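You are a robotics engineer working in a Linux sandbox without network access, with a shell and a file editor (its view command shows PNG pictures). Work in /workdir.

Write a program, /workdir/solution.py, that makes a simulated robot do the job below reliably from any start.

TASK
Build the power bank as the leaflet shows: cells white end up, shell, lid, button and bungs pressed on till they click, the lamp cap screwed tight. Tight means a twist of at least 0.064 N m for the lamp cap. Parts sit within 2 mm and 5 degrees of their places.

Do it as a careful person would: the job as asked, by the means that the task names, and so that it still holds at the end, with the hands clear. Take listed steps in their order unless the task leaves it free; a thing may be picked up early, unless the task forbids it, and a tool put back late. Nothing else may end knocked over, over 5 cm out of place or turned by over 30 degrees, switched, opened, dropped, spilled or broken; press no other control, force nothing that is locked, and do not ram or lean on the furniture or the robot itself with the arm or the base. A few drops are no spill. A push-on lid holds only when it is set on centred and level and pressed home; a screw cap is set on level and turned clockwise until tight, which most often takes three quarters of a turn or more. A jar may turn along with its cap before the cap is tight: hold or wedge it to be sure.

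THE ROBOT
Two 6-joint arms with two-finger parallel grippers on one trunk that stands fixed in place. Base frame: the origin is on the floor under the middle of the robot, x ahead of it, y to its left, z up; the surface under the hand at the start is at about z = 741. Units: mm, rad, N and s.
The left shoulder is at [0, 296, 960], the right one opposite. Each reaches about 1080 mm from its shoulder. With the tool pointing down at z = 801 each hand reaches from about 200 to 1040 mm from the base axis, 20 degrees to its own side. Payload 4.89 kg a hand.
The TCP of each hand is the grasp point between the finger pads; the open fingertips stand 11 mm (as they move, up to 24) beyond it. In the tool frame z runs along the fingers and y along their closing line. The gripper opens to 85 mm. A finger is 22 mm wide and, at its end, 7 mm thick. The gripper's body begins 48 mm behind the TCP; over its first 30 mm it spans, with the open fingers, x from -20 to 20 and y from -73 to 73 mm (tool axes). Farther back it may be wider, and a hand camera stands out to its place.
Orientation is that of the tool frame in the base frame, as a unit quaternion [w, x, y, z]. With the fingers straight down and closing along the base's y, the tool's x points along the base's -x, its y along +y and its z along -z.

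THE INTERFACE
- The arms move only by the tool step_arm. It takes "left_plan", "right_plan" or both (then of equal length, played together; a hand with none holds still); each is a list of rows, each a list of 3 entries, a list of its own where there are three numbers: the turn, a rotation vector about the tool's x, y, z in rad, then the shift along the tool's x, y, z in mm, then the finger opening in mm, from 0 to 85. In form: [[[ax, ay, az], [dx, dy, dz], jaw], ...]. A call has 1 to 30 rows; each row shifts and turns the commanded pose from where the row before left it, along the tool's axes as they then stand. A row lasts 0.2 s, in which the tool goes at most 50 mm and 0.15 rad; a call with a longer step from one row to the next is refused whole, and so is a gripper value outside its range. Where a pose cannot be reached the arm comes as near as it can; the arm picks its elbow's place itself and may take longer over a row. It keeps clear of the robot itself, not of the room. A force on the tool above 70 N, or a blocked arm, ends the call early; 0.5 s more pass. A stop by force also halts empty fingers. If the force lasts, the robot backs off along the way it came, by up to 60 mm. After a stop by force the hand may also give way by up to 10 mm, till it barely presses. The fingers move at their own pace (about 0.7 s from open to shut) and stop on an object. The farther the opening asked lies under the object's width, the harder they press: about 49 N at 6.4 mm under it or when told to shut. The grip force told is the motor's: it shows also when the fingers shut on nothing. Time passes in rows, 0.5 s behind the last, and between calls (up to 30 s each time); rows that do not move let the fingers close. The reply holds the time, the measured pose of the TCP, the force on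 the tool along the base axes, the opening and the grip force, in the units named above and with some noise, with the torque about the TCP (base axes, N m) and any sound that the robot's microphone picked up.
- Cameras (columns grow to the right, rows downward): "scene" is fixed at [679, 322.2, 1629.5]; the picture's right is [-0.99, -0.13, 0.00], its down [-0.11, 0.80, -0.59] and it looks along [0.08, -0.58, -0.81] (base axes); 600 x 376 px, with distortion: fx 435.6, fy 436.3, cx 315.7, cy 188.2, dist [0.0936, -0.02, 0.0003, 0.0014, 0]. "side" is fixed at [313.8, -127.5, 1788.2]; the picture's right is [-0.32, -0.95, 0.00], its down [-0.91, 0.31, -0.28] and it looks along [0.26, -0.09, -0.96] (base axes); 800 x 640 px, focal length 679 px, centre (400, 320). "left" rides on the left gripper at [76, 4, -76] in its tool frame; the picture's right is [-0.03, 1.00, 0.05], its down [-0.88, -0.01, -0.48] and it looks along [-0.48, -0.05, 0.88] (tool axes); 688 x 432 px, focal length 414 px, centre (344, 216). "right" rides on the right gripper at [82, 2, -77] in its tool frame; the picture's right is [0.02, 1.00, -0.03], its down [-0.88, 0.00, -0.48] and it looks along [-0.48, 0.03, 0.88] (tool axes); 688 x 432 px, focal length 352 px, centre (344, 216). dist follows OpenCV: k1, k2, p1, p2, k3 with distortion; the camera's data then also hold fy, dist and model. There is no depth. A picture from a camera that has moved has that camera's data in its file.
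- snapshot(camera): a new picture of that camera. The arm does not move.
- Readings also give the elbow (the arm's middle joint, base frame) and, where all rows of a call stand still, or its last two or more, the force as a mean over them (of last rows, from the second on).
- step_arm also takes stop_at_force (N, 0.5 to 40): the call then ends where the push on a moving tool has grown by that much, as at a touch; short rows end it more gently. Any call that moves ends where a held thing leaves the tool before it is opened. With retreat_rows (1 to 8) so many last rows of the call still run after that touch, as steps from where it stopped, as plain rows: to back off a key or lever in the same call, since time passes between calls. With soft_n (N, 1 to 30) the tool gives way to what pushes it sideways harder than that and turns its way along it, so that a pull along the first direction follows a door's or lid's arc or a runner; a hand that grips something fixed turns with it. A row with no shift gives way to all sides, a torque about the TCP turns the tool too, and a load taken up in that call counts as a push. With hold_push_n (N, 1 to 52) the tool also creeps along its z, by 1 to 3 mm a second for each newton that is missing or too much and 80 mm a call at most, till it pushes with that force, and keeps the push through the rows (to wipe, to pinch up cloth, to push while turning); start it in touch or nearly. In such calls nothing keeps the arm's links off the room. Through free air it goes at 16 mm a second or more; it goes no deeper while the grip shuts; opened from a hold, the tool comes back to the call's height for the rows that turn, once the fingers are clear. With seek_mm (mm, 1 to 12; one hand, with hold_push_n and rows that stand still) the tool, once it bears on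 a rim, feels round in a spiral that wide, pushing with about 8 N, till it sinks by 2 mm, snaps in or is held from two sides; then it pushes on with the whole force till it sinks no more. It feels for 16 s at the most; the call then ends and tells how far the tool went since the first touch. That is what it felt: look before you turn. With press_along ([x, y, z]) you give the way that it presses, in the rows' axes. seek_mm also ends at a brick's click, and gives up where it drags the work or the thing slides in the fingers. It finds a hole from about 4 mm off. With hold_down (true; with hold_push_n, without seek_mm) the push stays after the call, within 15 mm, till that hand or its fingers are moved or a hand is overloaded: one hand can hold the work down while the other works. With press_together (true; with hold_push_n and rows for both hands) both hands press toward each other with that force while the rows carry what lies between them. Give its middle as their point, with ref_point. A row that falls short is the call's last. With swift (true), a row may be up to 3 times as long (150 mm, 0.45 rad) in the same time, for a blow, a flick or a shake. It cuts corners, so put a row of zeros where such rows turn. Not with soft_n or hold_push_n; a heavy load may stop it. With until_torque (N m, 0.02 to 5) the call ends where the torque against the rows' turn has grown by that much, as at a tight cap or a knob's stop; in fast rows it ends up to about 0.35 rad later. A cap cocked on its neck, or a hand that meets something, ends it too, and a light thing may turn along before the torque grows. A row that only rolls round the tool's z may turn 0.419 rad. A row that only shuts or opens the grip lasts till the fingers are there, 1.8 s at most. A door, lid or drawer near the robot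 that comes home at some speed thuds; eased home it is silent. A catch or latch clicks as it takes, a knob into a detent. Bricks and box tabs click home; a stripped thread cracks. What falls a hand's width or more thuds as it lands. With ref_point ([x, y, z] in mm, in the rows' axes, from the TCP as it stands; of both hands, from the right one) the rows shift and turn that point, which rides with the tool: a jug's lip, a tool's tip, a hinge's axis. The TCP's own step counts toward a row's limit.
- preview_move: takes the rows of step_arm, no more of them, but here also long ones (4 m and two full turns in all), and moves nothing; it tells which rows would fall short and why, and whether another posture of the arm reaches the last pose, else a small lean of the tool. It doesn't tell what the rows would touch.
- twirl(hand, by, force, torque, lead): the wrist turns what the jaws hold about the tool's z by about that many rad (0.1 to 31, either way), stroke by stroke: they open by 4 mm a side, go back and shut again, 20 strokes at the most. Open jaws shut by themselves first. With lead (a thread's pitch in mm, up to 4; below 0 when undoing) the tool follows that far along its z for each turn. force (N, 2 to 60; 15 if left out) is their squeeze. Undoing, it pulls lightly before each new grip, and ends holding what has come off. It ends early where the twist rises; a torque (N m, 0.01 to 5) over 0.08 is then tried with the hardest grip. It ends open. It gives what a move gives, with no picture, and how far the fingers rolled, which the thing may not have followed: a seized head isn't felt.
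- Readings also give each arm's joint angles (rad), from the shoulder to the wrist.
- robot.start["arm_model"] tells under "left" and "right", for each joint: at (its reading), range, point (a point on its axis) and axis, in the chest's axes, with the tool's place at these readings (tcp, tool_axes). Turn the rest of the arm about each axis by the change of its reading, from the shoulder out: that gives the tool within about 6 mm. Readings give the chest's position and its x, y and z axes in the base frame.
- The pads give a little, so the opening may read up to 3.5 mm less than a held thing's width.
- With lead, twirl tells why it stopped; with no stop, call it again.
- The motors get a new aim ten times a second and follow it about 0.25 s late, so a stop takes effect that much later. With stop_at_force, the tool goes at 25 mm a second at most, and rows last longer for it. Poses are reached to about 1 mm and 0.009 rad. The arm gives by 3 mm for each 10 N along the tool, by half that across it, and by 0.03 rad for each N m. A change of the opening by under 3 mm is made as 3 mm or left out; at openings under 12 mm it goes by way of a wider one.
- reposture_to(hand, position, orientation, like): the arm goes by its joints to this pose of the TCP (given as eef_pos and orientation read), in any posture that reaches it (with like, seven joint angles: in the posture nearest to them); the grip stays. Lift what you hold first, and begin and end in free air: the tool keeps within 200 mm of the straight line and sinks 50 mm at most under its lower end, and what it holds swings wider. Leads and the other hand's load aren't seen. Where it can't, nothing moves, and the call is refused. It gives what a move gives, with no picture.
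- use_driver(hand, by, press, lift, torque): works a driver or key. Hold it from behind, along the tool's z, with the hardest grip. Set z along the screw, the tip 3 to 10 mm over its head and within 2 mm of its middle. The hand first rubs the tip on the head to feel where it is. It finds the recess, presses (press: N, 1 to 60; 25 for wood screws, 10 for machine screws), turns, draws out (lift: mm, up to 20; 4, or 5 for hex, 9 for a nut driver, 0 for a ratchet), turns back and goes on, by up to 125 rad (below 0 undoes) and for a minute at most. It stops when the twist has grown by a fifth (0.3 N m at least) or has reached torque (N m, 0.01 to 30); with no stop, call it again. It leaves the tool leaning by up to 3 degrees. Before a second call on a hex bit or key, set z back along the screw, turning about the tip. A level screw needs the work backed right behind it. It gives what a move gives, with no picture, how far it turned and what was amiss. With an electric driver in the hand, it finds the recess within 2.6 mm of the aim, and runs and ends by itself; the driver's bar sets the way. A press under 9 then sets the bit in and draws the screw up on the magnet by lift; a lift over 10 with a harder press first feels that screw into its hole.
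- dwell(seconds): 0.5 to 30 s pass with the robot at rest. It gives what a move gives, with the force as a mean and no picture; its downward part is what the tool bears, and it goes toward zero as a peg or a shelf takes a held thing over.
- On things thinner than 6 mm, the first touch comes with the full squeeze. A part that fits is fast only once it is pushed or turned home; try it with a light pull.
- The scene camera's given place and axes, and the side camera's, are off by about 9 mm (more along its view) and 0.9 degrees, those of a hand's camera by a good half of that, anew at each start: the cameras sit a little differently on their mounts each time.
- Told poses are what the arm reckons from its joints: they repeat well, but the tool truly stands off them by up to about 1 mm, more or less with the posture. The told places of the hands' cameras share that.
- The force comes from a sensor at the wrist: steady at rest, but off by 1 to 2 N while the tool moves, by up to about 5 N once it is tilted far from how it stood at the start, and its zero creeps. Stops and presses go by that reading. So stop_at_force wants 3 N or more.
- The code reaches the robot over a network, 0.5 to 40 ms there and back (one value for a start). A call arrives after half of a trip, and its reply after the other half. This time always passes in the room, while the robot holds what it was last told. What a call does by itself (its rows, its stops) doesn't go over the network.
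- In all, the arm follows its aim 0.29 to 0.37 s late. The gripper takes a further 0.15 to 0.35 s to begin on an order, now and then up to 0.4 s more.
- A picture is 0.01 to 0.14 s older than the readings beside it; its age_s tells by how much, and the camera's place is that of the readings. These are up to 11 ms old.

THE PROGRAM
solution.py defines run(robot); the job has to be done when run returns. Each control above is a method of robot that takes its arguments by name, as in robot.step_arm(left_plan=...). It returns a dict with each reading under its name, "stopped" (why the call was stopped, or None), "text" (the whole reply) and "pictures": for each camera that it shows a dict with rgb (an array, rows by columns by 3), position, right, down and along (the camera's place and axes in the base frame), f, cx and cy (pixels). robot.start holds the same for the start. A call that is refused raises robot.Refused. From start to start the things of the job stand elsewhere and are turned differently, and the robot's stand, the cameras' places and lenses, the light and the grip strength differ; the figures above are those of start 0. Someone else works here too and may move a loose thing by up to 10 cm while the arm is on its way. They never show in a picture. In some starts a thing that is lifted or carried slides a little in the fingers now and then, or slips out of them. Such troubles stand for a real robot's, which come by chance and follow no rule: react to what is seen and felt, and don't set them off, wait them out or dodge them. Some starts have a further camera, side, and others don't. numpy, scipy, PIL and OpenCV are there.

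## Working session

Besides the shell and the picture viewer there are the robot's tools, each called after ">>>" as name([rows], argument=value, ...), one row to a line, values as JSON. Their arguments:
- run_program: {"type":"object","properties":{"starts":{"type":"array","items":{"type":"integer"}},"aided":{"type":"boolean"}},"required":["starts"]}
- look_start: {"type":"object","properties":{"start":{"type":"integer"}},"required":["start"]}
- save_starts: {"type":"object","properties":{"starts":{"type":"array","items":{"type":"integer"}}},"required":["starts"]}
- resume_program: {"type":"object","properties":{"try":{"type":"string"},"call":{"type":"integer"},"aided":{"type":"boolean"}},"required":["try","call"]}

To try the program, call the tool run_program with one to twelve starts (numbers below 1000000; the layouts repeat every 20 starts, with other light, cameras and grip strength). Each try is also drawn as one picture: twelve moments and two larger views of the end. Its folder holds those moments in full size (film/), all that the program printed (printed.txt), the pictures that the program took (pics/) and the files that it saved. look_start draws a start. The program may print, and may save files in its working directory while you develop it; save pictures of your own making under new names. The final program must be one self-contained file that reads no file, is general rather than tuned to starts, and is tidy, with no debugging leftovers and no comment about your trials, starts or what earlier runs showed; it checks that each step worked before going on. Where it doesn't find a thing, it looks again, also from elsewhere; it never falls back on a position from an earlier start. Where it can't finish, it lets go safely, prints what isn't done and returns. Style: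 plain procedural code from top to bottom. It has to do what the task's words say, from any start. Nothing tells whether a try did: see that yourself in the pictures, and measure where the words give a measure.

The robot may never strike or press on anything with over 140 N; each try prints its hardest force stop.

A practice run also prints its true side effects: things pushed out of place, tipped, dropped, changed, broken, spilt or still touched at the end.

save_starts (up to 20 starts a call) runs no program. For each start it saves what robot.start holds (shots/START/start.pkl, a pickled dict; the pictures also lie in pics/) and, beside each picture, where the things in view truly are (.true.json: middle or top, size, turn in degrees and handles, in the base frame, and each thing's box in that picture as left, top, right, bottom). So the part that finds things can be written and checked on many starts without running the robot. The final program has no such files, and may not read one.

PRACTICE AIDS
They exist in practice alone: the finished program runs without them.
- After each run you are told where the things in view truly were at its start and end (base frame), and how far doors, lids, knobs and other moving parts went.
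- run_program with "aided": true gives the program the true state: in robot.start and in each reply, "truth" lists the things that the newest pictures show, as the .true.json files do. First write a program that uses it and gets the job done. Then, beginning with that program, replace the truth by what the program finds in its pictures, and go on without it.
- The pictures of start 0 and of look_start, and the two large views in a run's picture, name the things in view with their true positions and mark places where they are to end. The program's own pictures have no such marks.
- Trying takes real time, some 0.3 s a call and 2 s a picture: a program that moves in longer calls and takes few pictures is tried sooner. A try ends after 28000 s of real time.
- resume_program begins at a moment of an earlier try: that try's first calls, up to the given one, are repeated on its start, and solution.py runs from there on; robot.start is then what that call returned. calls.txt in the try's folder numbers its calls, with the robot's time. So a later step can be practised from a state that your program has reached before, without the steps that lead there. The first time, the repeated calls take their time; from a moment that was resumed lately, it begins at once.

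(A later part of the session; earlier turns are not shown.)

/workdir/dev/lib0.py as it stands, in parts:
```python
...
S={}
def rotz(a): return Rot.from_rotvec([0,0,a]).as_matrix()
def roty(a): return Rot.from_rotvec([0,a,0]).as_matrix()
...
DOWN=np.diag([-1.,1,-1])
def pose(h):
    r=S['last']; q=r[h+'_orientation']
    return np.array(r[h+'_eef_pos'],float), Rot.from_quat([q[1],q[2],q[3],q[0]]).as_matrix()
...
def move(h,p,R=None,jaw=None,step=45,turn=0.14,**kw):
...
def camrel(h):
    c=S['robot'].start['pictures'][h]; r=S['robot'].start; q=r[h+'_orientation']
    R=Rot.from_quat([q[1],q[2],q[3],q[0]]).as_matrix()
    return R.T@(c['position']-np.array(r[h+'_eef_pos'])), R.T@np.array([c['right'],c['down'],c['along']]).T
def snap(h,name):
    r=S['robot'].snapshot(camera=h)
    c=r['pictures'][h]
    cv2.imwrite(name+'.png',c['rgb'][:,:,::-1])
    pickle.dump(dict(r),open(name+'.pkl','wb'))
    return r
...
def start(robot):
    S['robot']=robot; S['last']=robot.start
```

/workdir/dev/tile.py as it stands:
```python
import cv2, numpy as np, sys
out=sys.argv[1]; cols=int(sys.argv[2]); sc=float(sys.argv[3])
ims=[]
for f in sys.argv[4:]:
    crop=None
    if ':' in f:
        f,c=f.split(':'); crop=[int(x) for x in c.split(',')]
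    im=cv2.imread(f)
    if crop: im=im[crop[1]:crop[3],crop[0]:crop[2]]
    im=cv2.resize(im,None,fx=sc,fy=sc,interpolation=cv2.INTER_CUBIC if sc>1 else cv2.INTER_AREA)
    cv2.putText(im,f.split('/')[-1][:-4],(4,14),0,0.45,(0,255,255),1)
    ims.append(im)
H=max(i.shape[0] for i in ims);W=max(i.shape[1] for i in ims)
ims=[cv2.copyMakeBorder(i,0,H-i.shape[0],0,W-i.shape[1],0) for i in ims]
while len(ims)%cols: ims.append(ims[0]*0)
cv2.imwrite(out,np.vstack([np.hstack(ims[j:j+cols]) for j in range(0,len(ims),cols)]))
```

View /workdir/dev/v.png

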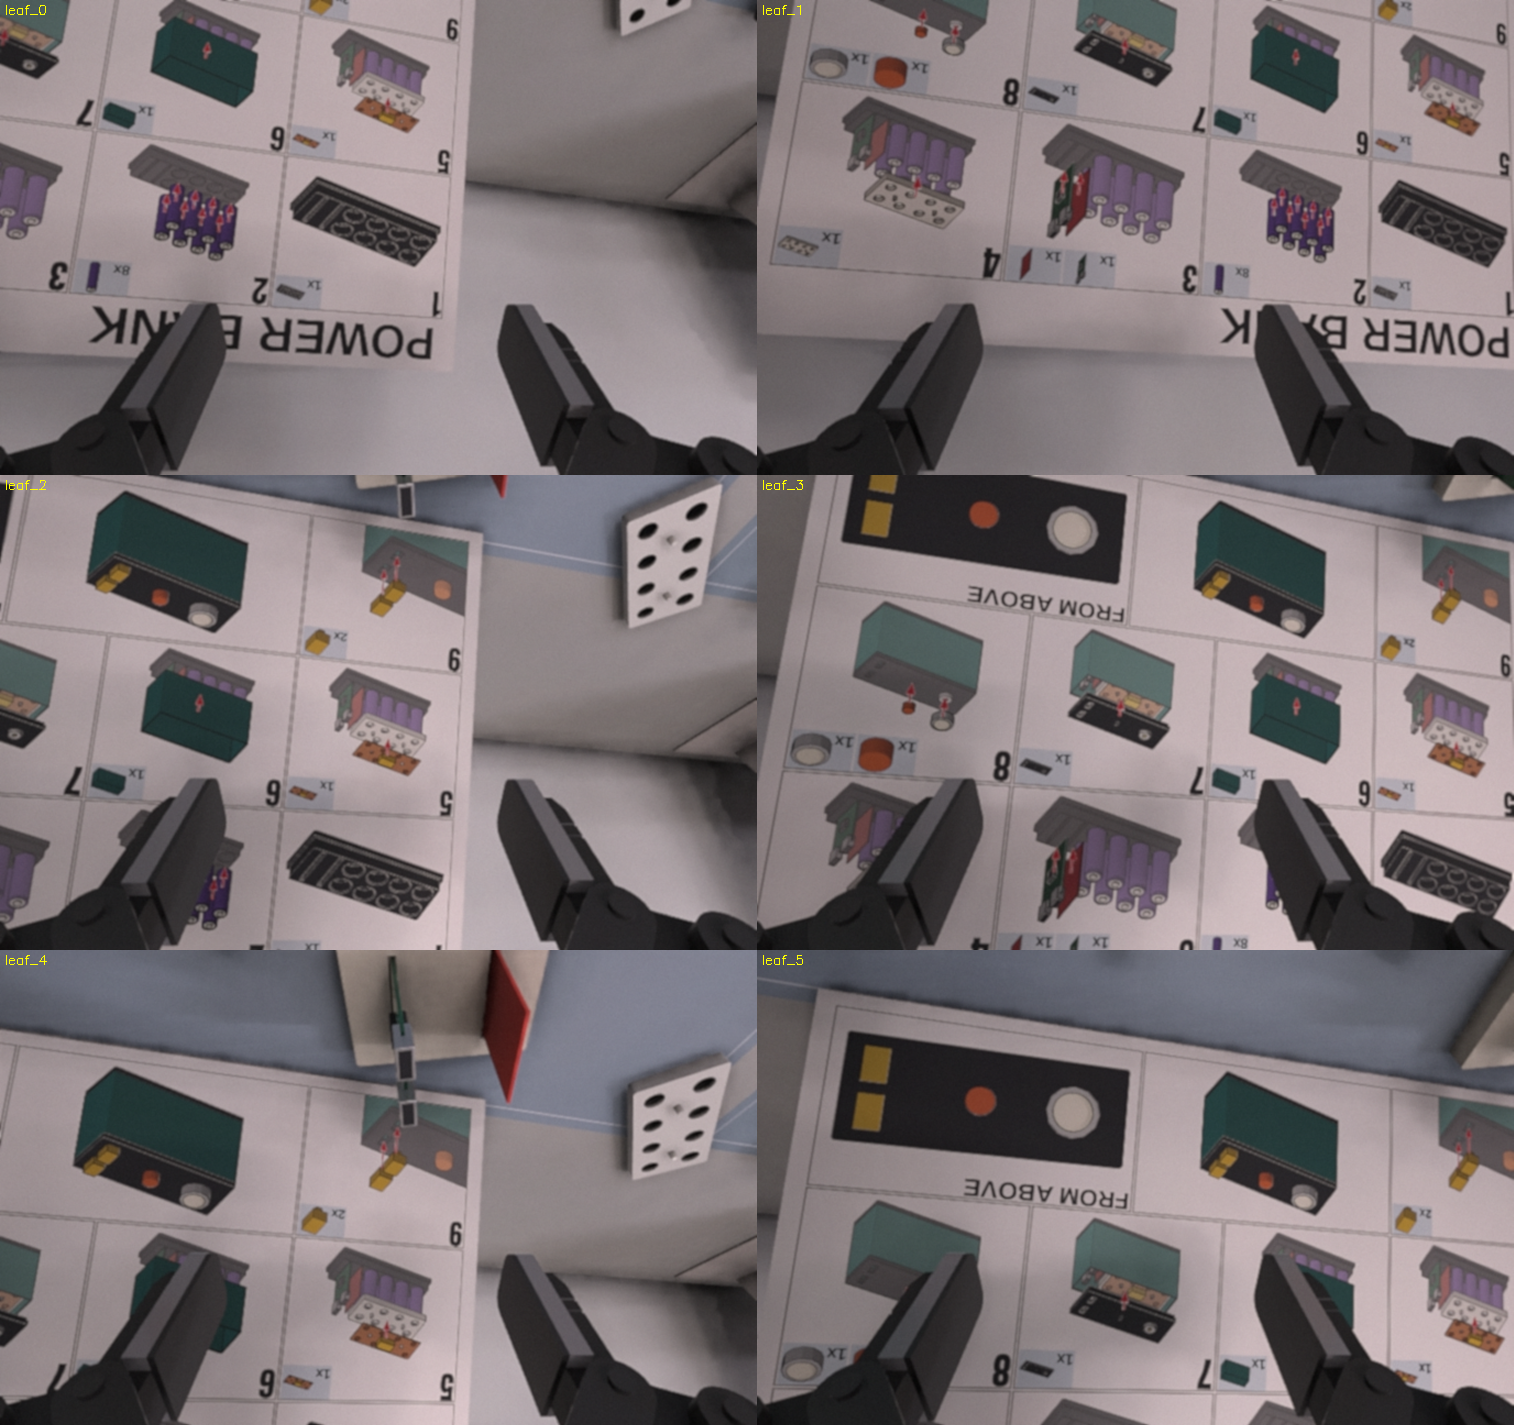

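View /workdir/dev/v2.png

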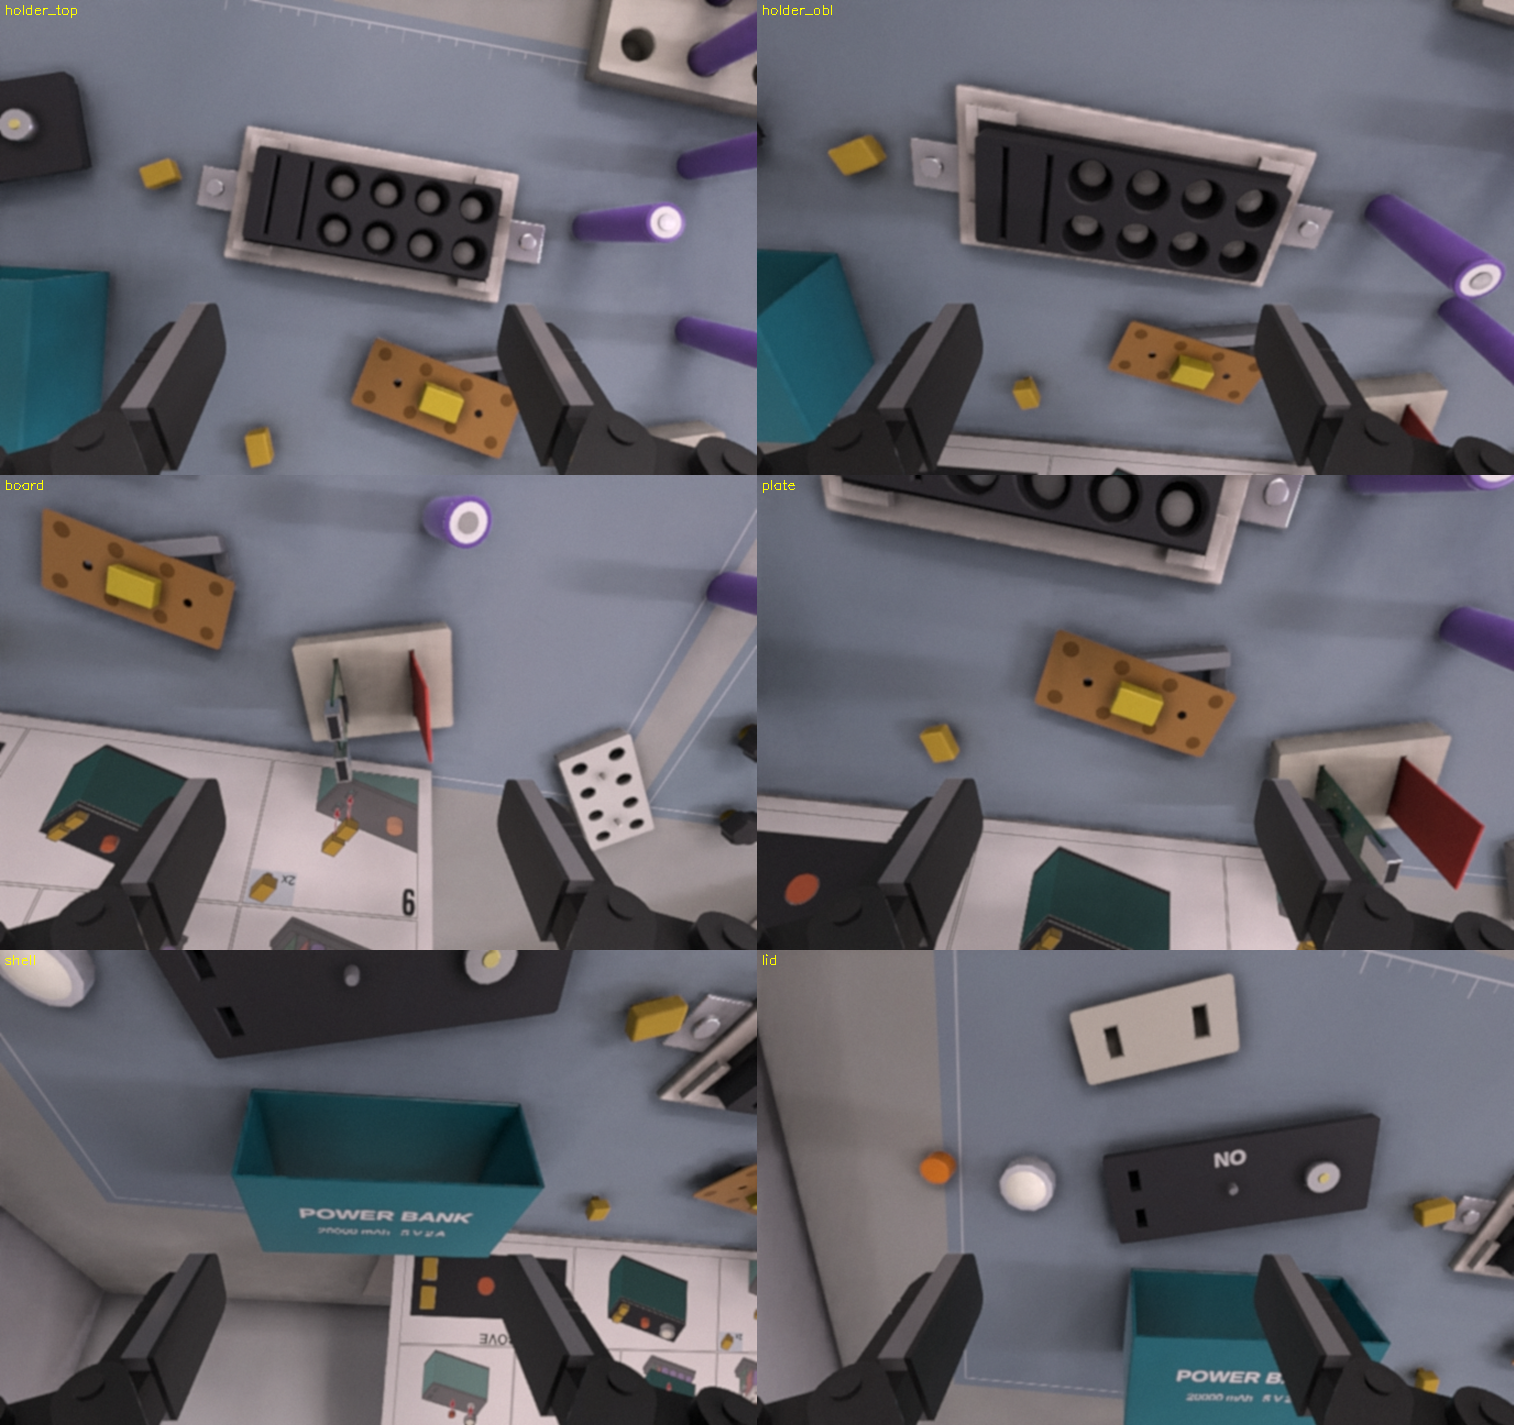

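```bash
cd /workdir; cat > dev/truth.py <<'E'
import json,glob
def truth(s):
    th={}
    for f in glob.glob(f'/workdir/shots/{s}/pics/*.true.json'):
        for t in json.load(open(f))['things']:
            th[(t['name'],tuple(t['centre']))]=t
    return list(th.values())
E
python3 - <<'E'
import sys; sys.path.insert(0,'dev')
from truth import truth
import numpy as np,pickle
names=set()
for s in range(20):
    T=truth(s); names|={t['name'] for t in T}
    d=pickle.load(open(f'shots/{s}/start.pkl','rb'))
    o=f'{s:2d} '
    g=lambda n:[t for t in T if t['name']==n]
    o+='L%d z%d '%(g('case shell')[0]['size'][0],g('case shell')[0]['foot_top_z'][0])
    for n in ('case shell','case lid','cell spacer','contact plate','charging board','lamp cap','button cap'):
        for t in g(n): o+='%s(%d,%d|%d,%d) '%(n.split()[1][:3] if n[:4] not in('lamp','butt') else n[:3],t['centre'][0],t['centre'][1],t['yaw'],t['tilt'])
    c=np.array([t['centre'] for t in g('purple cell')])
    o+='cells%d x%d..%d y%d..%d tilt%d'%(len(c),c[:,0].min(),c[:,0].max(),c[:,1].min(),c[:,1].max(),max(t['tilt'] for t in g('purple cell')))
    print(o, int(d['pictures']['left']['f']),int(d['pictures']['right']['f']))
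print(names)
E
```

```text
 0 L130 z741 she(773,-500|-93,90) lid(671,-510|-80,0) spa(939,24|-150,0) pla(805,-255|-111,0) boa(860,-157|-82,2) lam(674,-616|-78,0) but(666,-659|-118,0) cells8 x566..801 y-169..46 tilt0 413 351
 1 L153 z746 she(834,-431|-88,90) lid(747,-608|67,0) spa(942,-21|114,0) pla(842,-283|-98,0) boa(879,-176|-106,2) lam(648,-389|43,0) but(503,-506|-89,0) cells8 x625..854 y-167..54 tilt0 416 395
 2 L138 z740 she(949,-378|-8,90) lid(530,-3|-12,0) spa(576,-326|-63,0) pla(868,-96|-93,0) boa(788,51|-88,2) lam(579,-109|-122,0) but(679,-471|65,0) cells8 x574..697 y-190..183 tilt0 427 417
 3 L135 z737 she(843,-465|84,90) lid(609,-198|-70,0) spa(912,-157|103,0) pla(875,169|16,0) boa(850,-9|-101,2) lam(760,-399|153,0) but(864,-201|-84,0) cells8 x615..858 y-101..159 tilt0 424 357
 4 L144 z732 she(800,-462|-97,0) lid(860,145|17,0) spa(540,-275|-4,0) pla(820,-119|80,0) boa(710,-18|-90,2) lam(632,-356|-64,0) but(578,-551|-121,0) cells8 x543..816 y-202..195 tilt0 409 367
 5 L132 z731 she(938,-204|136,90) lid(836,-290|-84,0) spa(887,381|-166,0) pla(905,-2|-92,0) boa(808,158|-109,2) lam(702,-201|-85,0) but(1014,-312|-40,0) cells8 x557..714 y25..306 tilt0 406 374
 6 L136 z745 she(800,-548|143,90) lid(541,-302|6,0) spa(770,10|86,0) pla(856,-317|-120,0) boa(787,-162|-113,2) lam(578,-395|-77,0) but(660,-422|-112,0) cells8 x586..823 y-224..-47 tilt0 420 354
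 7 L130 z739 she(610,-655|-97,0) lid(381,-343|-153,0) spa(436,-190|-80,0) pla(714,-420|-99,1) boa(701,-238|-100,2) lam(613,-526|-144,0) but(696,-421|-121,0) cells8 x519..646 y-297..-33 tilt0 409 387
 8 L132 z739 she(938,-462|121,90) lid(769,-329|-171,0) spa(846,-138|95,0) pla(831,161|166,0) boa(834,9|-113,2) lam(655,-320|13,0) but(597,-186|-101,0) cells8 x492..727 y-143..173 tilt0 364 355
 9 L140 z746 she(757,-501|-101,0) lid(558,-408|-39,0) spa(760,-344|92,0) pla(752,61|-114,0) boa(789,-84|-71,2) lam(845,-569|161,0) but(561,-255|115,0) cells8 x496..672 y-246..117 tilt0 421 368
10 L144 z739 she(856,-528|105,90) lid(724,-408|0,0) spa(851,-212|86,0) pla(905,94|163,0) boa(788,-94|-98,2) lam(713,-599|-56,0) but(713,-532|-135,0) cells8 x549..844 y-361..62 tilt0 363 380
11 L147 z748 she(1081,-331|28,90) lid(899,-358|-73,0) spa(621,-20|-99,0) pla(927,-118|-78,0) boa(856,123|-114,2) lam(672,-346|-62,0) but(737,-80|123,0) cells8 x558..776 y-220..255 tilt0 407 369
12 L134 z737 she(863,-175|90,90) lid(482,-150|66,0) spa(831,-24|-77,0) pla(612,13|-12,0) boa(782,127|-66,2) lam(759,-109|-175,0) but(753,-226|70,0) cells8 x535..788 y-82..304 tilt0 378 401
13 L152 z749 she(1078,-283|-144,90) lid(901,-337|-101,0) spa(872,368|-177,0) pla(909,-5|-53,0) boa(816,178|-71,2) lam(930,-155|45,0) but(740,-88|-153,0) cells8 x563..858 y111..278 tilt0 407 402
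14 L139 z749 she(779,-570|-12,90) lid(642,-537|-96,0) spa(832,-1|-94,0) pla(788,-328|-81,0) boa(793,-211|-121,2) lam(526,-420|-85,0) but(561,-446|93,0) cells8 x506..696 y-282..41 tilt0 392 347
15 L144 z744 she(967,-274|-35,0) lid(797,-184|57,0) spa(752,275|37,0) pla(904,-15|-57,0) boa(849,135|-75,2) lam(824,-287|67,0) but(939,-119|-163,0) cells8 x541..869 y-90..197 tilt0 368 426
16 L140 z736 she(989,-366|158,90) lid(828,-261|-78,0) spa(848,-54|106,0) pla(836,179|-101,0) boa(868,46|-74,3) lam(650,-180|119,0) but(923,-278|89,0) cells8 x585..913 y-144..216 tilt0 428 400
17 L131 z739 she(830,-594|-55,90) lid(694,-494|-83,0) spa(744,-298|89,0) pla(842,-24|-12,0) boa(780,-186|-82,2) lam(498,-344|-63,0) but(558,-347|-117,0) cells8 x457..736 y-258..94 tilt0 367 434
18 L144 z748 she(790,-625|70,90) lid(796,-454|-103,0) spa(824,-295|85,0) pla(854,-20|-34,0) boa(833,-140|-99,2) lam(901,-527|-81,0) but(468,-359|-71,0) cells8 x530..770 y-107..16 tilt0 421 386
19 L147 z740 she(815,-704|46,90) lid(460,-411|-138,0) spa(933,-113|-47,0) pla(815,-399|76,0) boa(798,-182|-62,2) lam(626,-288|83,0) but(687,-533|-58,0) cells8 x533..725 y-495..8 tilt0 394 421
{'case lid', 'lamp cap', 'purple cell', 'case shell', 'contact plate', 'button cap', 'cell spacer', 'fibre divider', 'charging board'}
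```

```bash
cd /workdir; python3 - <<'E'
import pickle,numpy as np
d=pickle.load(open('/workdir/shots/1/start.pkl','rb'))
c=d['pictures']['side']
def bp(u,v,z):
    r=c['along']+(u-c['cx'])/c['f']*c['right']+(v-c['cy'])/c['f']*c['down']
    return np.round(c['position']+r*(z-c['position'][2])/r[2])
print(bp(397,256,760),bp(439,273,750),bp(540,157,750),bp(471,245,755),bp(565,243,750),bp(520,186,755))
E
cat dev/lib0.py - > solution.py <<'E'
def show(h,p,R,tag):
    p1,R1=pose(h); print(tag,np.round(p1-p,1),np.round(Rot.from_matrix(R1@R.T).as_rotvec(),4),S['last']['time_s'])
def run(robot):
    start(robot)
    h='right'
    move('left',[500,300,1080],DOWN)
    p=np.array([600,-300,900.]);R=DOWN
    move(h,p,R)
    for i in range(2):
        S['last']=robot.dwell(seconds=0.5); show(h,p,R,'dwell')
    for i in range(2):
        S['last']=robot.step_arm(right_plan=[[[0,0,0],[0,0,0],85]]); show(h,p,R,'zero')
    for i in range(4):
        move(h,p,R); show(h,p,R,'corr')
    for i in range(4):
        S['last']=robot.step_arm(right_plan=[[[0,0,0],[0.3,0,0],85]]); show(h,p,R,'dx.3')
    for i in range(4):
        S['last']=robot.step_arm(right_plan=[[[0,0,0],[-0.3,0,0],85]]); show(h,p,R,'dx-.3')
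    for i in range(3):
        S['last']=robot.step_arm(right_plan=[[[0,0,0],[0,0,10],85]]); show(h,p,R,'dz10')
    for i in range(3):
        S['last']=robot.step_arm(right_plan=[[[0,0,0],[0,0,-10],85]]); show(h,p,R,'dz-10')
    for j in (60,40,20,0,85):
        S['last']=robot.step_arm(right_plan=[[[0,0,0],[0,0,0],j]]); print(j,S['last']['right_opening'],S['last']['right_grasp_force'],S['last']['time_s'])
        snap(h,'fing%d'%j)
E
python3 - <<'E'
import pickle,numpy as np,cv2
d=pickle.load(open('/workdir/shots/1/start.pkl','rb'))
E
```

```text
[ 756. -279.  760.] [ 670. -304.  750.] [ 651. -631.  750.] [ 653. -387.  755.] [ 505. -507.  750.] [ 647. -550.  755.]
```

>>> run_program(starts=[1])

```text
start 1: the program ran to its end; ended at 31 s after 34 calls; force stops 0; side effects: none; picture: runs/004_start1/film.png
truly, at the start (base frame, mm): purple cell middle [625.0, 54.0, 781.0], turned -103.0 degrees; purple cell middle [854.0, -33.0, 781.0], turned -28.0 degrees; purple cell middle [734.0, -17.0, 785.0], turned -18.0 degrees; purple cell middle [778.0, -27.0, 785.0], turned -121.0 degrees; purple cell middle [724.0, -59.0, 785.0], turned 6.0 degrees; purple cell middle [768.0, -69.0, 785.0], turned -63.0 degrees; purple cell middle [638.0, -154.0, 781.0], turned -92.0 degrees; purple cell middle [710.0, -167.0, 781.0], turned 79.0 degrees; fibre divider middle [892.0, -131.0, 784.0], turned -106.0 degrees; charging board middle [879.0, -176.0, 790.0], turned -106.0 degrees; cell spacer middle [942.0, -21.0, 754.0], turned 114.0 degrees; contact plate middle [842.0, -283.0, 762.0], turned -98.0 degrees; case shell middle [834.0, -431.0, 775.0], turned -88.0 degrees; case lid middle [747.0, -608.0, 755.0], turned 67.0 degrees; lamp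 cap middle [648.0, -389.0, 754.0], turned 43.0 degrees; button cap middle [503.0, -506.0, 751.0], turned -89.0 degrees
truly, at the end (base frame, mm): purple cell middle [625.0, 54.0, 781.0], turned -103.0 degrees; purple cell middle [854.0, -33.0, 781.0], turned -28.0 degrees; purple cell middle [734.0, -17.0, 785.0], turned -18.0 degrees; purple cell middle [778.0, -27.0, 785.0], turned -121.0 degrees; purple cell middle [724.0, -59.0, 785.0], turned 6.0 degrees; purple cell middle [768.0, -69.0, 785.0], turned -63.0 degrees; purple cell middle [638.0, -154.0, 781.0], turned -92.0 degrees; purple cell middle [710.0, -167.0, 781.0], turned 79.0 degrees; fibre divider middle [892.0, -131.0, 784.0], turned -106.0 degrees; charging board middle [879.0, -176.0, 790.0], turned -106.0 degrees; cell spacer middle [942.0, -21.0, 754.0], turned 114.0 degrees; contact plate middle [842.0, -283.0, 762.0], turned -98.0 degrees; case shell middle [834.0, -431.0, 775.0], turned -88.0 degrees; case lid middle [747.0, -608.0, 755.0], turned 67.0 degrees; lamp cap middle [648.0, -389.0, 754.0], turned 43.0 degrees; button cap middle [503.0, -506.0, 751.0], turned -89.0 degrees
left to [ 500  300 1080] err [-0.4  0.8 -0.3] [-0.004  0.     0.   ] None [-0.3, 0.1, 0.1] []
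right to [ 600. -300.  900.] err [-0.2 -0.3  0.3] [-0.002  0.002  0.   ] None [-0.1, -0.6, 0.4] []
dwell [-0.2 -0.3  0.2] [0.    0.002 0.   ] 4.8
dwell [-0.2 -0.3  0.2] [0.    0.002 0.   ] 5.8
zero [-0.2 -0.3  0.2] [0.    0.002 0.   ] 6.7
zero [-0.2 -0.3  0.2] [0.    0.002 0.   ] 7.5
right to [ 600. -300.  900.] err [-0.2 -0.3  0.2] [0.    0.002 0.   ] None [0.3, -0.6, 0.7] []
corr [-0.2 -0.3  0.2] [0.    0.002 0.   ] 8.4
right to [ 600. -300.  900.] err [0.4 0.  0. ] [ 0.    -0.006  0.   ] None [0.0, -0.2, 0.2] []
corr [0.4 0.  0. ] [ 0.    -0.006  0.   ] 9.3
right to [ 600. -300.  900.] err [ 0.7  0.  -0.1] [0.    0.002 0.   ] None [0.5, -0.3, 0.5] []
corr [ 0.7  0.  -0.1] [0.    0.002 0.   ] 10.2
right to [ 600. -300.  900.] err [-0.1 -0.2  0.2] [0.    0.002 0.   ] None [0.0, -0.1, 0.1] []
corr [-0.1 -0.2  0.2] [0.    0.002 0.   ] 11.1
dx.3 [-0.2 -0.2  0.1] [0.    0.002 0.   ] 12.0
dx.3 [-1.   0.4  0. ] [0.    0.002 0.   ] 12.8
dx.3 [-1.   0.4 -0.1] [0.    0.002 0.   ] 13.7
dx.3 [-1.6  0.3  0.1] [0.    0.002 0.   ] 14.6
dx-.3 [-1.6  0.3  0. ] [0.    0.002 0.   ] 15.5
dx-.3 [-1.6  0.3  0. ] [0.    0.002 0.   ] 16.4
dx-.3 [-0.4  0.4  0. ] [0.    0.002 0.   ] 17.3
dx-.3 [-0.4  0.4  0. ] [0.    0.002 0.   ] 18.1
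dz10 [-0.5  0.4 -9.7] [0.    0.002 0.   ] 19.0
dz10 [ -0.7   0.6 -19.9] [0.    0.004 0.   ] 19.9
dz10 [ -0.4   0.7 -29.8] [0.    0.002 0.   ] 20.8
dz-10 [ -0.4   0.5 -20. ] [0.    0.002 0.   ] 21.7
dz-10 [ -0.4   0.4 -10.4] [0.    0.002 0.   ] 22.6
dz-10 [-0.5  0.7 -0.6] [0.    0.002 0.   ] 23.4
60 60.5 0.1 24.7
40 40.3 0.1 26.2
20 20.3 0.1 27.6
0 0.0 35.1 28.9
85 85.1 0.1 31.2
```

```bash
cd /workdir; cat runs/004_start1/printed.txt | cut -c1-150 | grep -v '^right to'
```

```text
left to [ 500  300 1080] err [-0.4  0.8 -0.3] [-0.004  0.     0.   ] None [-0.3, 0.1, 0.1] []
dwell [-0.2 -0.3  0.2] [0.    0.002 0.   ] 4.8
dwell [-0.2 -0.3  0.2] [0.    0.002 0.   ] 5.8
zero [-0.2 -0.3  0.2] [0.    0.002 0.   ] 6.7
zero [-0.2 -0.3  0.2] [0.    0.002 0.   ] 7.5
corr [-0.2 -0.3  0.2] [0.    0.002 0.   ] 8.4
corr [0.4 0.  0. ] [ 0.    -0.006  0.   ] 9.3
corr [ 0.7  0.  -0.1] [0.    0.002 0.   ] 10.2
corr [-0.1 -0.2  0.2] [0.    0.002 0.   ] 11.1
dx.3 [-0.2 -0.2  0.1] [0.    0.002 0.   ] 12.0
dx.3 [-1.   0.4  0. ] [0.    0.002 0.   ] 12.8
dx.3 [-1.   0.4 -0.1] [0.    0.002 0.   ] 13.7
dx.3 [-1.6  0.3  0.1] [0.    0.002 0.   ] 14.6
dx-.3 [-1.6  0.3  0. ] [0.    0.002 0.   ] 15.5
dx-.3 [-1.6  0.3  0. ] [0.    0.002 0.   ] 16.4
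dx-.3 [-0.4  0.4  0. ] [0.    0.002 0.   ] 17.3
dx-.3 [-0.4  0.4  0. ] [0.    0.002 0.   ] 18.1
dz10 [-0.5  0.4 -9.7] [0.    0.002 0.   ] 19.0
dz10 [ -0.7   0.6 -19.9] [0.    0.004 0.   ] 19.9
dz10 [ -0.4   0.7 -29.8] [0.    0.002 0.   ] 20.8
dz-10 [ -0.4   0.5 -20. ] [0.    0.002 0.   ] 21.7
dz-10 [ -0.4   0.4 -10.4] [0.    0.002 0.   ] 22.6
dz-10 [-0.5  0.7 -0.6] [0.    0.002 0.   ] 23.4
60 60.5 0.1 24.7
40 40.3 0.1 26.2
20 20.3 0.1 27.6
0 0.0 35.1 28.9
85 85.1 0.1 31.2
```

```bash
cd /workdir; cd runs/004_start1; python3 ../../dev/tile.py /workdir/dev/v.png 2 0.8 fing85.png fing40.png fing20.png fing0.png; cd ../..
cat dev/lib0.py - > solution.py <<'E'
def view(h,target,dist,yaw,off,name):
    # off: angle of the view from straight down
    R=rotz(yaw)@roty(0.5-off)@DOWN
    t,C=camrel(h)
    p=np.array(target)-dist*(R@C[:,2])-R@t
    p0,R0=pose(h)
    zs=900
    move(h,[p0[0],p0[1],max(zs,p0[2])],R0)
    move(h,[p[0],p[1],max(zs,p[2])],R)
    move(h,p,R)
    snap(h,name)
def run(robot):
    start(robot)
    h='right'
    move('left',[450,350,1080],DOWN)
    H=[756,-279,760]
    k=0
    for yaw,off,d in ((0,0,220),(0,0.5,220),(1.57,0.5,220),(1.57,0,220),(-1.57,0.5,220),(0,0.9,250),(0,0.3,330)):
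        view(h,H,d,yaw,off,'h%d'%k);k+=1
    k=0
    for yaw,off,d in ((0,0.0,135),(0,0.7,130),(-1.57,0.7,130),(1.57,0.7,130),(-2.7,0.7,130)):
        view(h,[670,-304,750],d,yaw,off,'b%d'%k);k+=1
    k=0
    for yaw,off,d in ((0,0.0,135),(0,0.7,130),(1.57,0.7,130)):
        view(h,[651,-631,750],d,yaw,off,'c%d'%k);k+=1
    view(h,[648,-389,754],130,0,0.7,'lamp0')
    view(h,[503,-506,751],130,0,0.7,'but0')
    view(h,[747,-608,760],170,-0.4,0.0,'lid0')
    view(h,[747,-608,760],170,-0.4,0.9,'lid1')
    view(h,[842,-283,762],150,0,0.2,'pl0')
    view(h,[842,-283,762],170,0,0.9,'pl1')
    view(h,[885,-155,800],170,-0.28,0.4,'bo0')
    view(h,[885,-155,800],190,0.8,1.0,'bo1')
    view(h,[834,-431,775],220,0,1.1,'sh0')
    move(h,[600,-400,1000],DOWN)
    h='left'
    view(h,[942,-21,760],170,0.4,0.3,'sp0')
    view(h,[942,-21,760],200,-0.4,0.9,'sp1')
    view(h,[885,-155,800],190,-1.3,1.0,'bo2')
    move(h,[600,100,1000],DOWN)
E
```

```text
(no output)
```

View /workdir/dev/v.png

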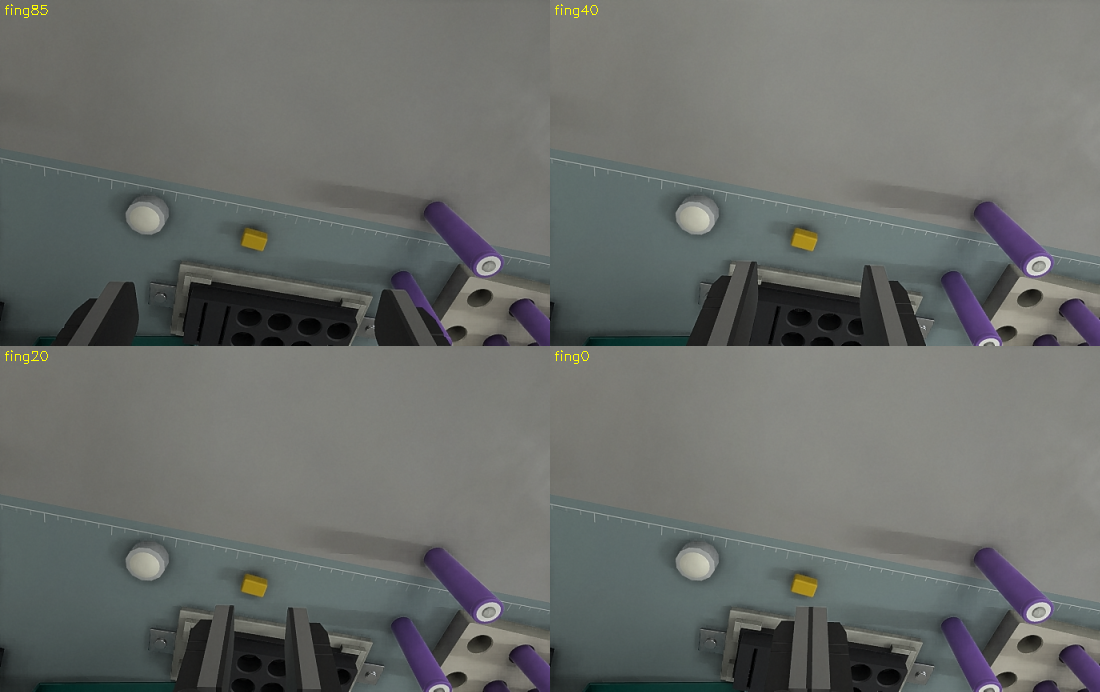

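>>> run_program(starts=[1])

```text
start 1: the program ran to its end; ended at 129 s after 111 calls; force stops 0; side effects: none; picture: runs/005_start1/film.png
truly, at the start (base frame, mm): purple cell middle [625.0, 54.0, 781.0], turned -103.0 degrees; purple cell middle [854.0, -33.0, 781.0], turned -28.0 degrees; purple cell middle [734.0, -17.0, 785.0], turned -18.0 degrees; purple cell middle [778.0, -27.0, 785.0], turned -121.0 degrees; purple cell middle [724.0, -59.0, 785.0], turned 6.0 degrees; purple cell middle [768.0, -69.0, 785.0], turned -63.0 degrees; purple cell middle [638.0, -154.0, 781.0], turned -92.0 degrees; purple cell middle [710.0, -167.0, 781.0], turned 79.0 degrees; fibre divider middle [892.0, -131.0, 784.0], turned -106.0 degrees; charging board middle [879.0, -176.0, 790.0], turned -106.0 degrees; cell spacer middle [942.0, -21.0, 754.0], turned 114.0 degrees; contact plate middle [842.0, -283.0, 762.0], turned -98.0 degrees; case shell middle [834.0, -431.0, 775.0], turned -88.0 degrees; case lid middle [747.0, -608.0, 755.0], turned 67.0 degrees; lamp cap middle [648.0, -389.0, 754.0], turned 43.0 degrees; button cap middle [503.0, -506.0, 751.0], turned -89.0 degrees
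truly, at the end (base frame, mm): purple cell middle [625.0, 54.0, 781.0], turned -103.0 degrees; purple cell middle [854.0, -33.0, 781.0], turned -28.0 degrees; purple cell middle [734.0, -17.0, 785.0], turned -18.0 degrees; purple cell middle [778.0, -27.0, 785.0], turned -121.0 degrees; purple cell middle [724.0, -59.0, 785.0], turned 6.0 degrees; purple cell middle [768.0, -69.0, 785.0], turned -63.0 degrees; purple cell middle [638.0, -154.0, 781.0], turned -92.0 degrees; purple cell middle [710.0, -167.0, 781.0], turned 79.0 degrees; fibre divider middle [892.0, -131.0, 784.0], turned -106.0 degrees; charging board middle [879.0, -176.0, 790.0], turned -106.0 degrees; cell spacer middle [942.0, -21.0, 754.0], turned 114.0 degrees; contact plate middle [842.0, -283.0, 762.0], turned -98.0 degrees; case shell middle [834.0, -431.0, 775.0], turned -88.0 degrees; case lid middle [747.0, -608.0, 755.0], turned 67.0 degrees; lamp cap middle [648.0, -389.0, 754.0], turned 43.0 degrees; button cap middle [503.0, -506.0, 751.0], turned -89.0 degrees
] [0. 0. 0.] None [0.8, -0.6, -0.7] []
right to [ 885.1 -283.6  900. ] err [-3.8 -7.6 -0.3] [-0.006 -0.021 -0.013] None [0.4, 0.6, 0.2] []
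right to [ 885.1 -283.6  810.8] err [ 0.4 -0.2  0.5] [-0.001  0.003 -0.004] None [1.1, 0.6, 1.2] []
right to [ 885.5 -283.8  900. ] err [ -1.2  -0.4 -33.7] [ 0.002 -0.008 -0.   ] None [0.6, 0.2, -0.3] []
right to [ 829.1 -284.5  900. ] err [ 0.1 -0.6  0.1] [0.001 0.001 0.004] None [0.8, -0.9, -0.7] []
right to [ 829.1 -284.5  841. ] err [0.1 0.4 0.2] [0.001 0.001 0.004] None [0.2, -0.7, 0.0] []
right to [ 829.2 -284.1  900. ] err [-1.  -0.4 -0.2] [0. 0. 0.] None [0.0, -0.8, -1.0] []
right to [ 910.1 -163.8  900. ] err [-0.8 -1.4 -1.2] [-0.002 -0.013 -0.001] None [0.8, 0.1, -0.1] []
right to [ 910.1 -163.8  875.5] err [-0.5 -0.9  0.6] [-0.004  0.002 -0.001] None [0.4, -0.3, 0.0] []
right to [ 909.6 -164.7  900. ] err [-1.8 -1.   0.2] [ 0.007 -0.009 -0.   ] None [0.4, 0.3, -0.1] []
right to [ 861.3 -182.7  900. ] err [2.3 0.8 0.8] [-0.006  0.006  0.003] None [-0.3, -1.3, -0.5] []
right to [ 861.3 -182.7  889.7] err [ 0.2  0.3 -0.1] [0.005 0.006 0.004] None [-0.6, -1.0, -0.9] []
right to [ 861.5 -182.4  900. ] err [-0.2  0.  -0.6] [-0.001  0.002  0.   ] None [-0.8, -1.1, -0.6] []
right to [ 763.6 -434.6  900. ] err [-1.1 -0.8  0.1] [-0.001 -0.001 -0.003] None [0.5, -0.5, -1.0] []
right to [ 763.6 -434.6  876.8] err [ 0.8  0.9 -0.4] [-0.003 -0.001 -0.003] None [-0.5, -0.9, -0.9] []
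right to [ 600 -400 1000] err [-1.1 -0.6  0.2] [ 0.002 -0.006  0.   ] None [0.3, 0.0, 0.1] []
left to [ 449.8  350.  1079.9] err [0.  0.  0.1] [ 0.    -0.002  0.   ] None [0.2, -0.2, 0.0] []
left to [949.5  -9.1 900. ] err [-100.3   70.9   35. ] [ 0.01  -0.042 -0.081] None [-0.6, -0.2, -0.1] []
left to [949.5  -9.1 830.5] err [-98.9  70.1 102.1] [ 0.009 -0.046 -0.081] None [-0.8, -0.1, 0.2] []
left to [850.6  61.  932.6] err [0.  0.  0.1] [0. 0. 0.] None [-0.7, -0.4, 0.0] []
left to [896.2   8.3 900. ] err [ 0.4 -0.1 -0.3] [-0.001  0.004  0.005] None [1.7, 0.8, 0.0] []
left to [896.2   8.3 843.5] err [0.6 0.3 0.4] [-0.003 -0.    -0.003] None [1.3, 1.1, -0.4] []
left to [896.8   8.6 900. ] err [-0.6  0.  -0.8] [ 0.     0.002 -0.   ] None [1.7, 1.2, -0.3] []
left to [ 879.2 -101.3  900. ] err [-0.8 -0.8 -0.2] [-0.    -0.002  0.003] None [1.2, 0.2, -1.3] []
left to [ 879.2 -101.3  872.3] err [ 1.   0.8 -0.1] [-0.002 -0.001  0.003] None [1.4, 0.2, -0.7] []
left to [ 600  100 1000] err [ 0.3  0.8 -0.1] [ 0.    -0.004 -0.008] None [-0.3, 0.4, -0.1] []
```

```bash
cd /workdir/runs/005_start1; c=274,156,414,276; python3 ../../dev/tile.py /workdir/dev/v.png 5 2.2 b0.png:$c b1.png:$c b2.png:$c b3.png:$c b4.png:$c c0.png:$c c1.png:$c c2.png:$c lamp0.png:$c but0.png:$c; c=130,60,560,350; python3 ../../dev/tile.py /workdir/dev/v2.png 3 1.15 h0.png:$c h5.png:$c lid0.png:$c lid1.png:$c pl1.png:$c bo0.png:$c bo1.png:$c bo2.png:$c sp1.png:$c
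```

```text
(no output)
```

View /workdir/dev/v.png

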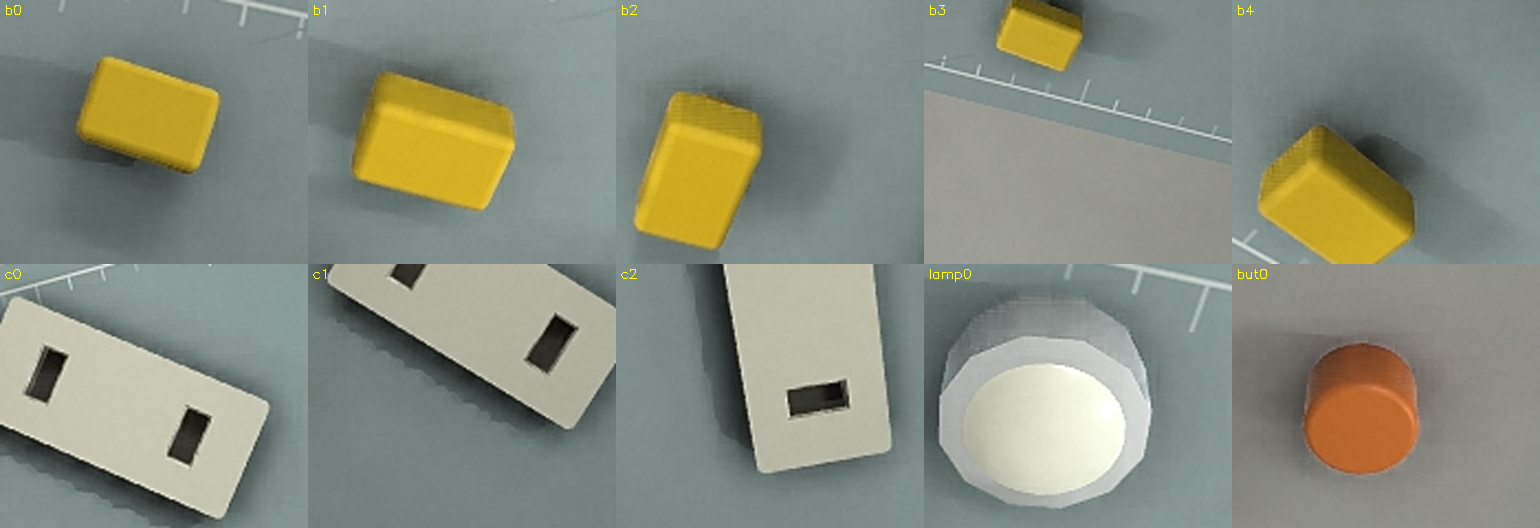

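View /workdir/dev/v2.png

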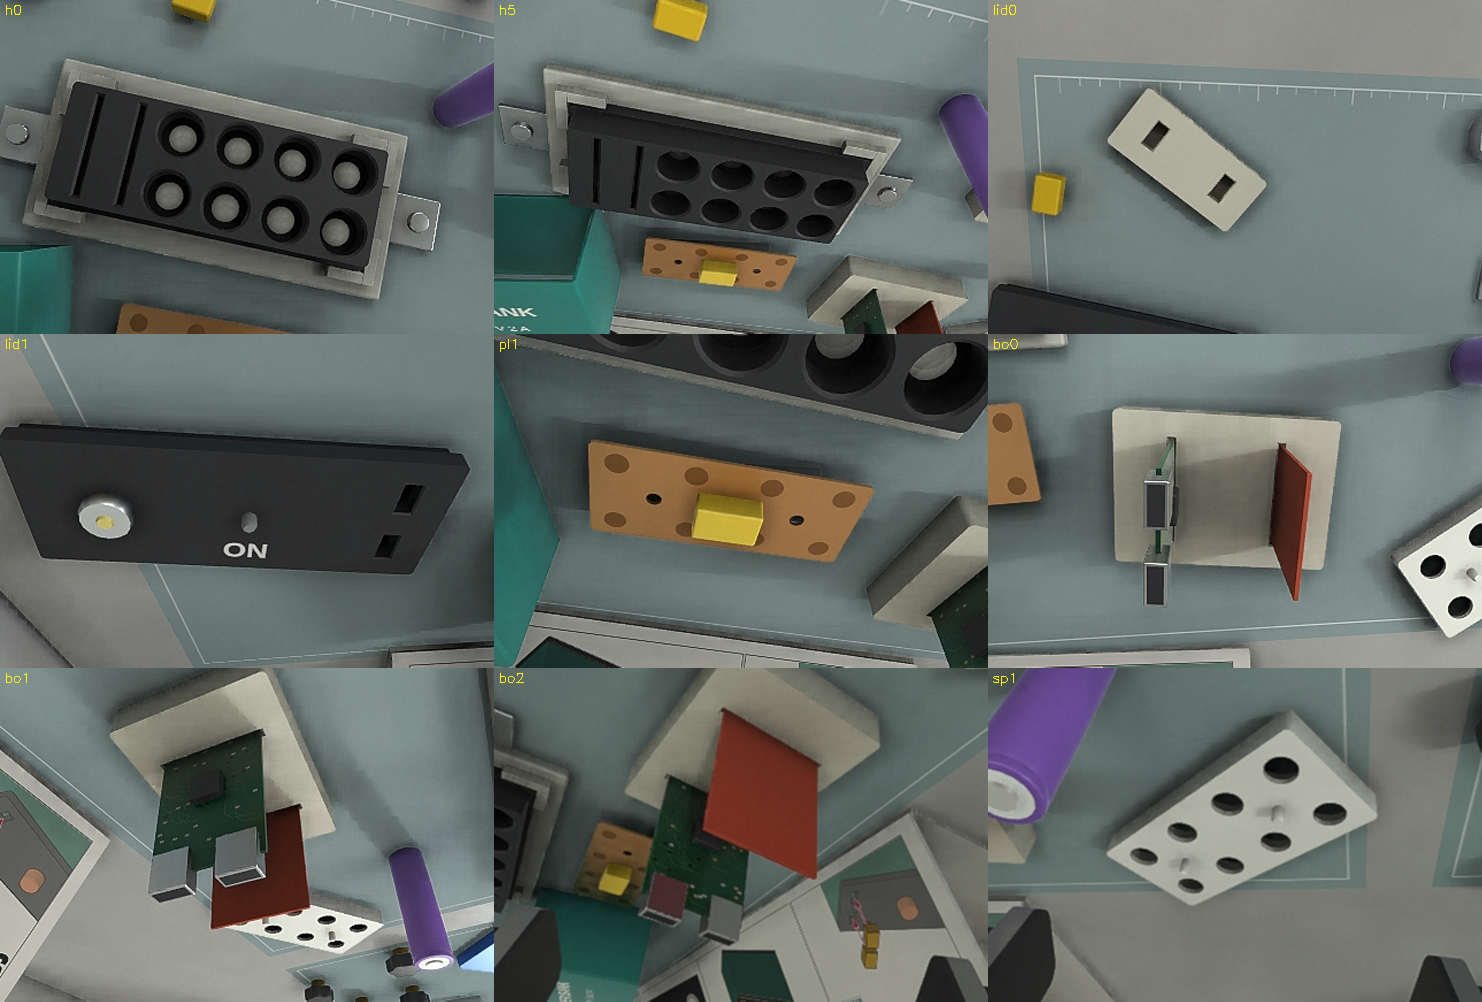

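```bash
cd /workdir; python3 - <<'E'
import pickle
for s in range(20):
    d=pickle.load(open(f'shots/{s}/start.pkl','rb'))
    print(s,[c for c in d['pictures'] if 'dist' in d['pictures'][c]],end='; ')
E
cd runs/005_start1; python3 ../../dev/tile.py /workdir/dev/v.png 2 2.2 h0.png:150,90,500,330 h1.png:150,90,500,330 h2.png:170,40,520,380 h5.png:150,90,500,330; python3 - <<'E'
import cv2,numpy as np
im=cv2.imread('/workdir/dev/v.png').astype(float)/255
cv2.imwrite('/workdir/dev/v.png',(im**0.6*255).astype(np.uint8))
E
```

```text
0 ['scene']; 1 ['scene']; 2 ['scene']; 3 ['scene']; 4 ['scene']; 5 ['scene']; 6 ['scene']; 7 ['scene']; 8 ['scene']; 9 ['scene']; 10 ['scene']; 11 ['scene']; 12 ['scene']; 13 ['scene']; 14 ['scene']; 15 ['scene']; 16 ['scene']; 17 ['scene']; 18 ['scene']; 19 ['scene']; 
```

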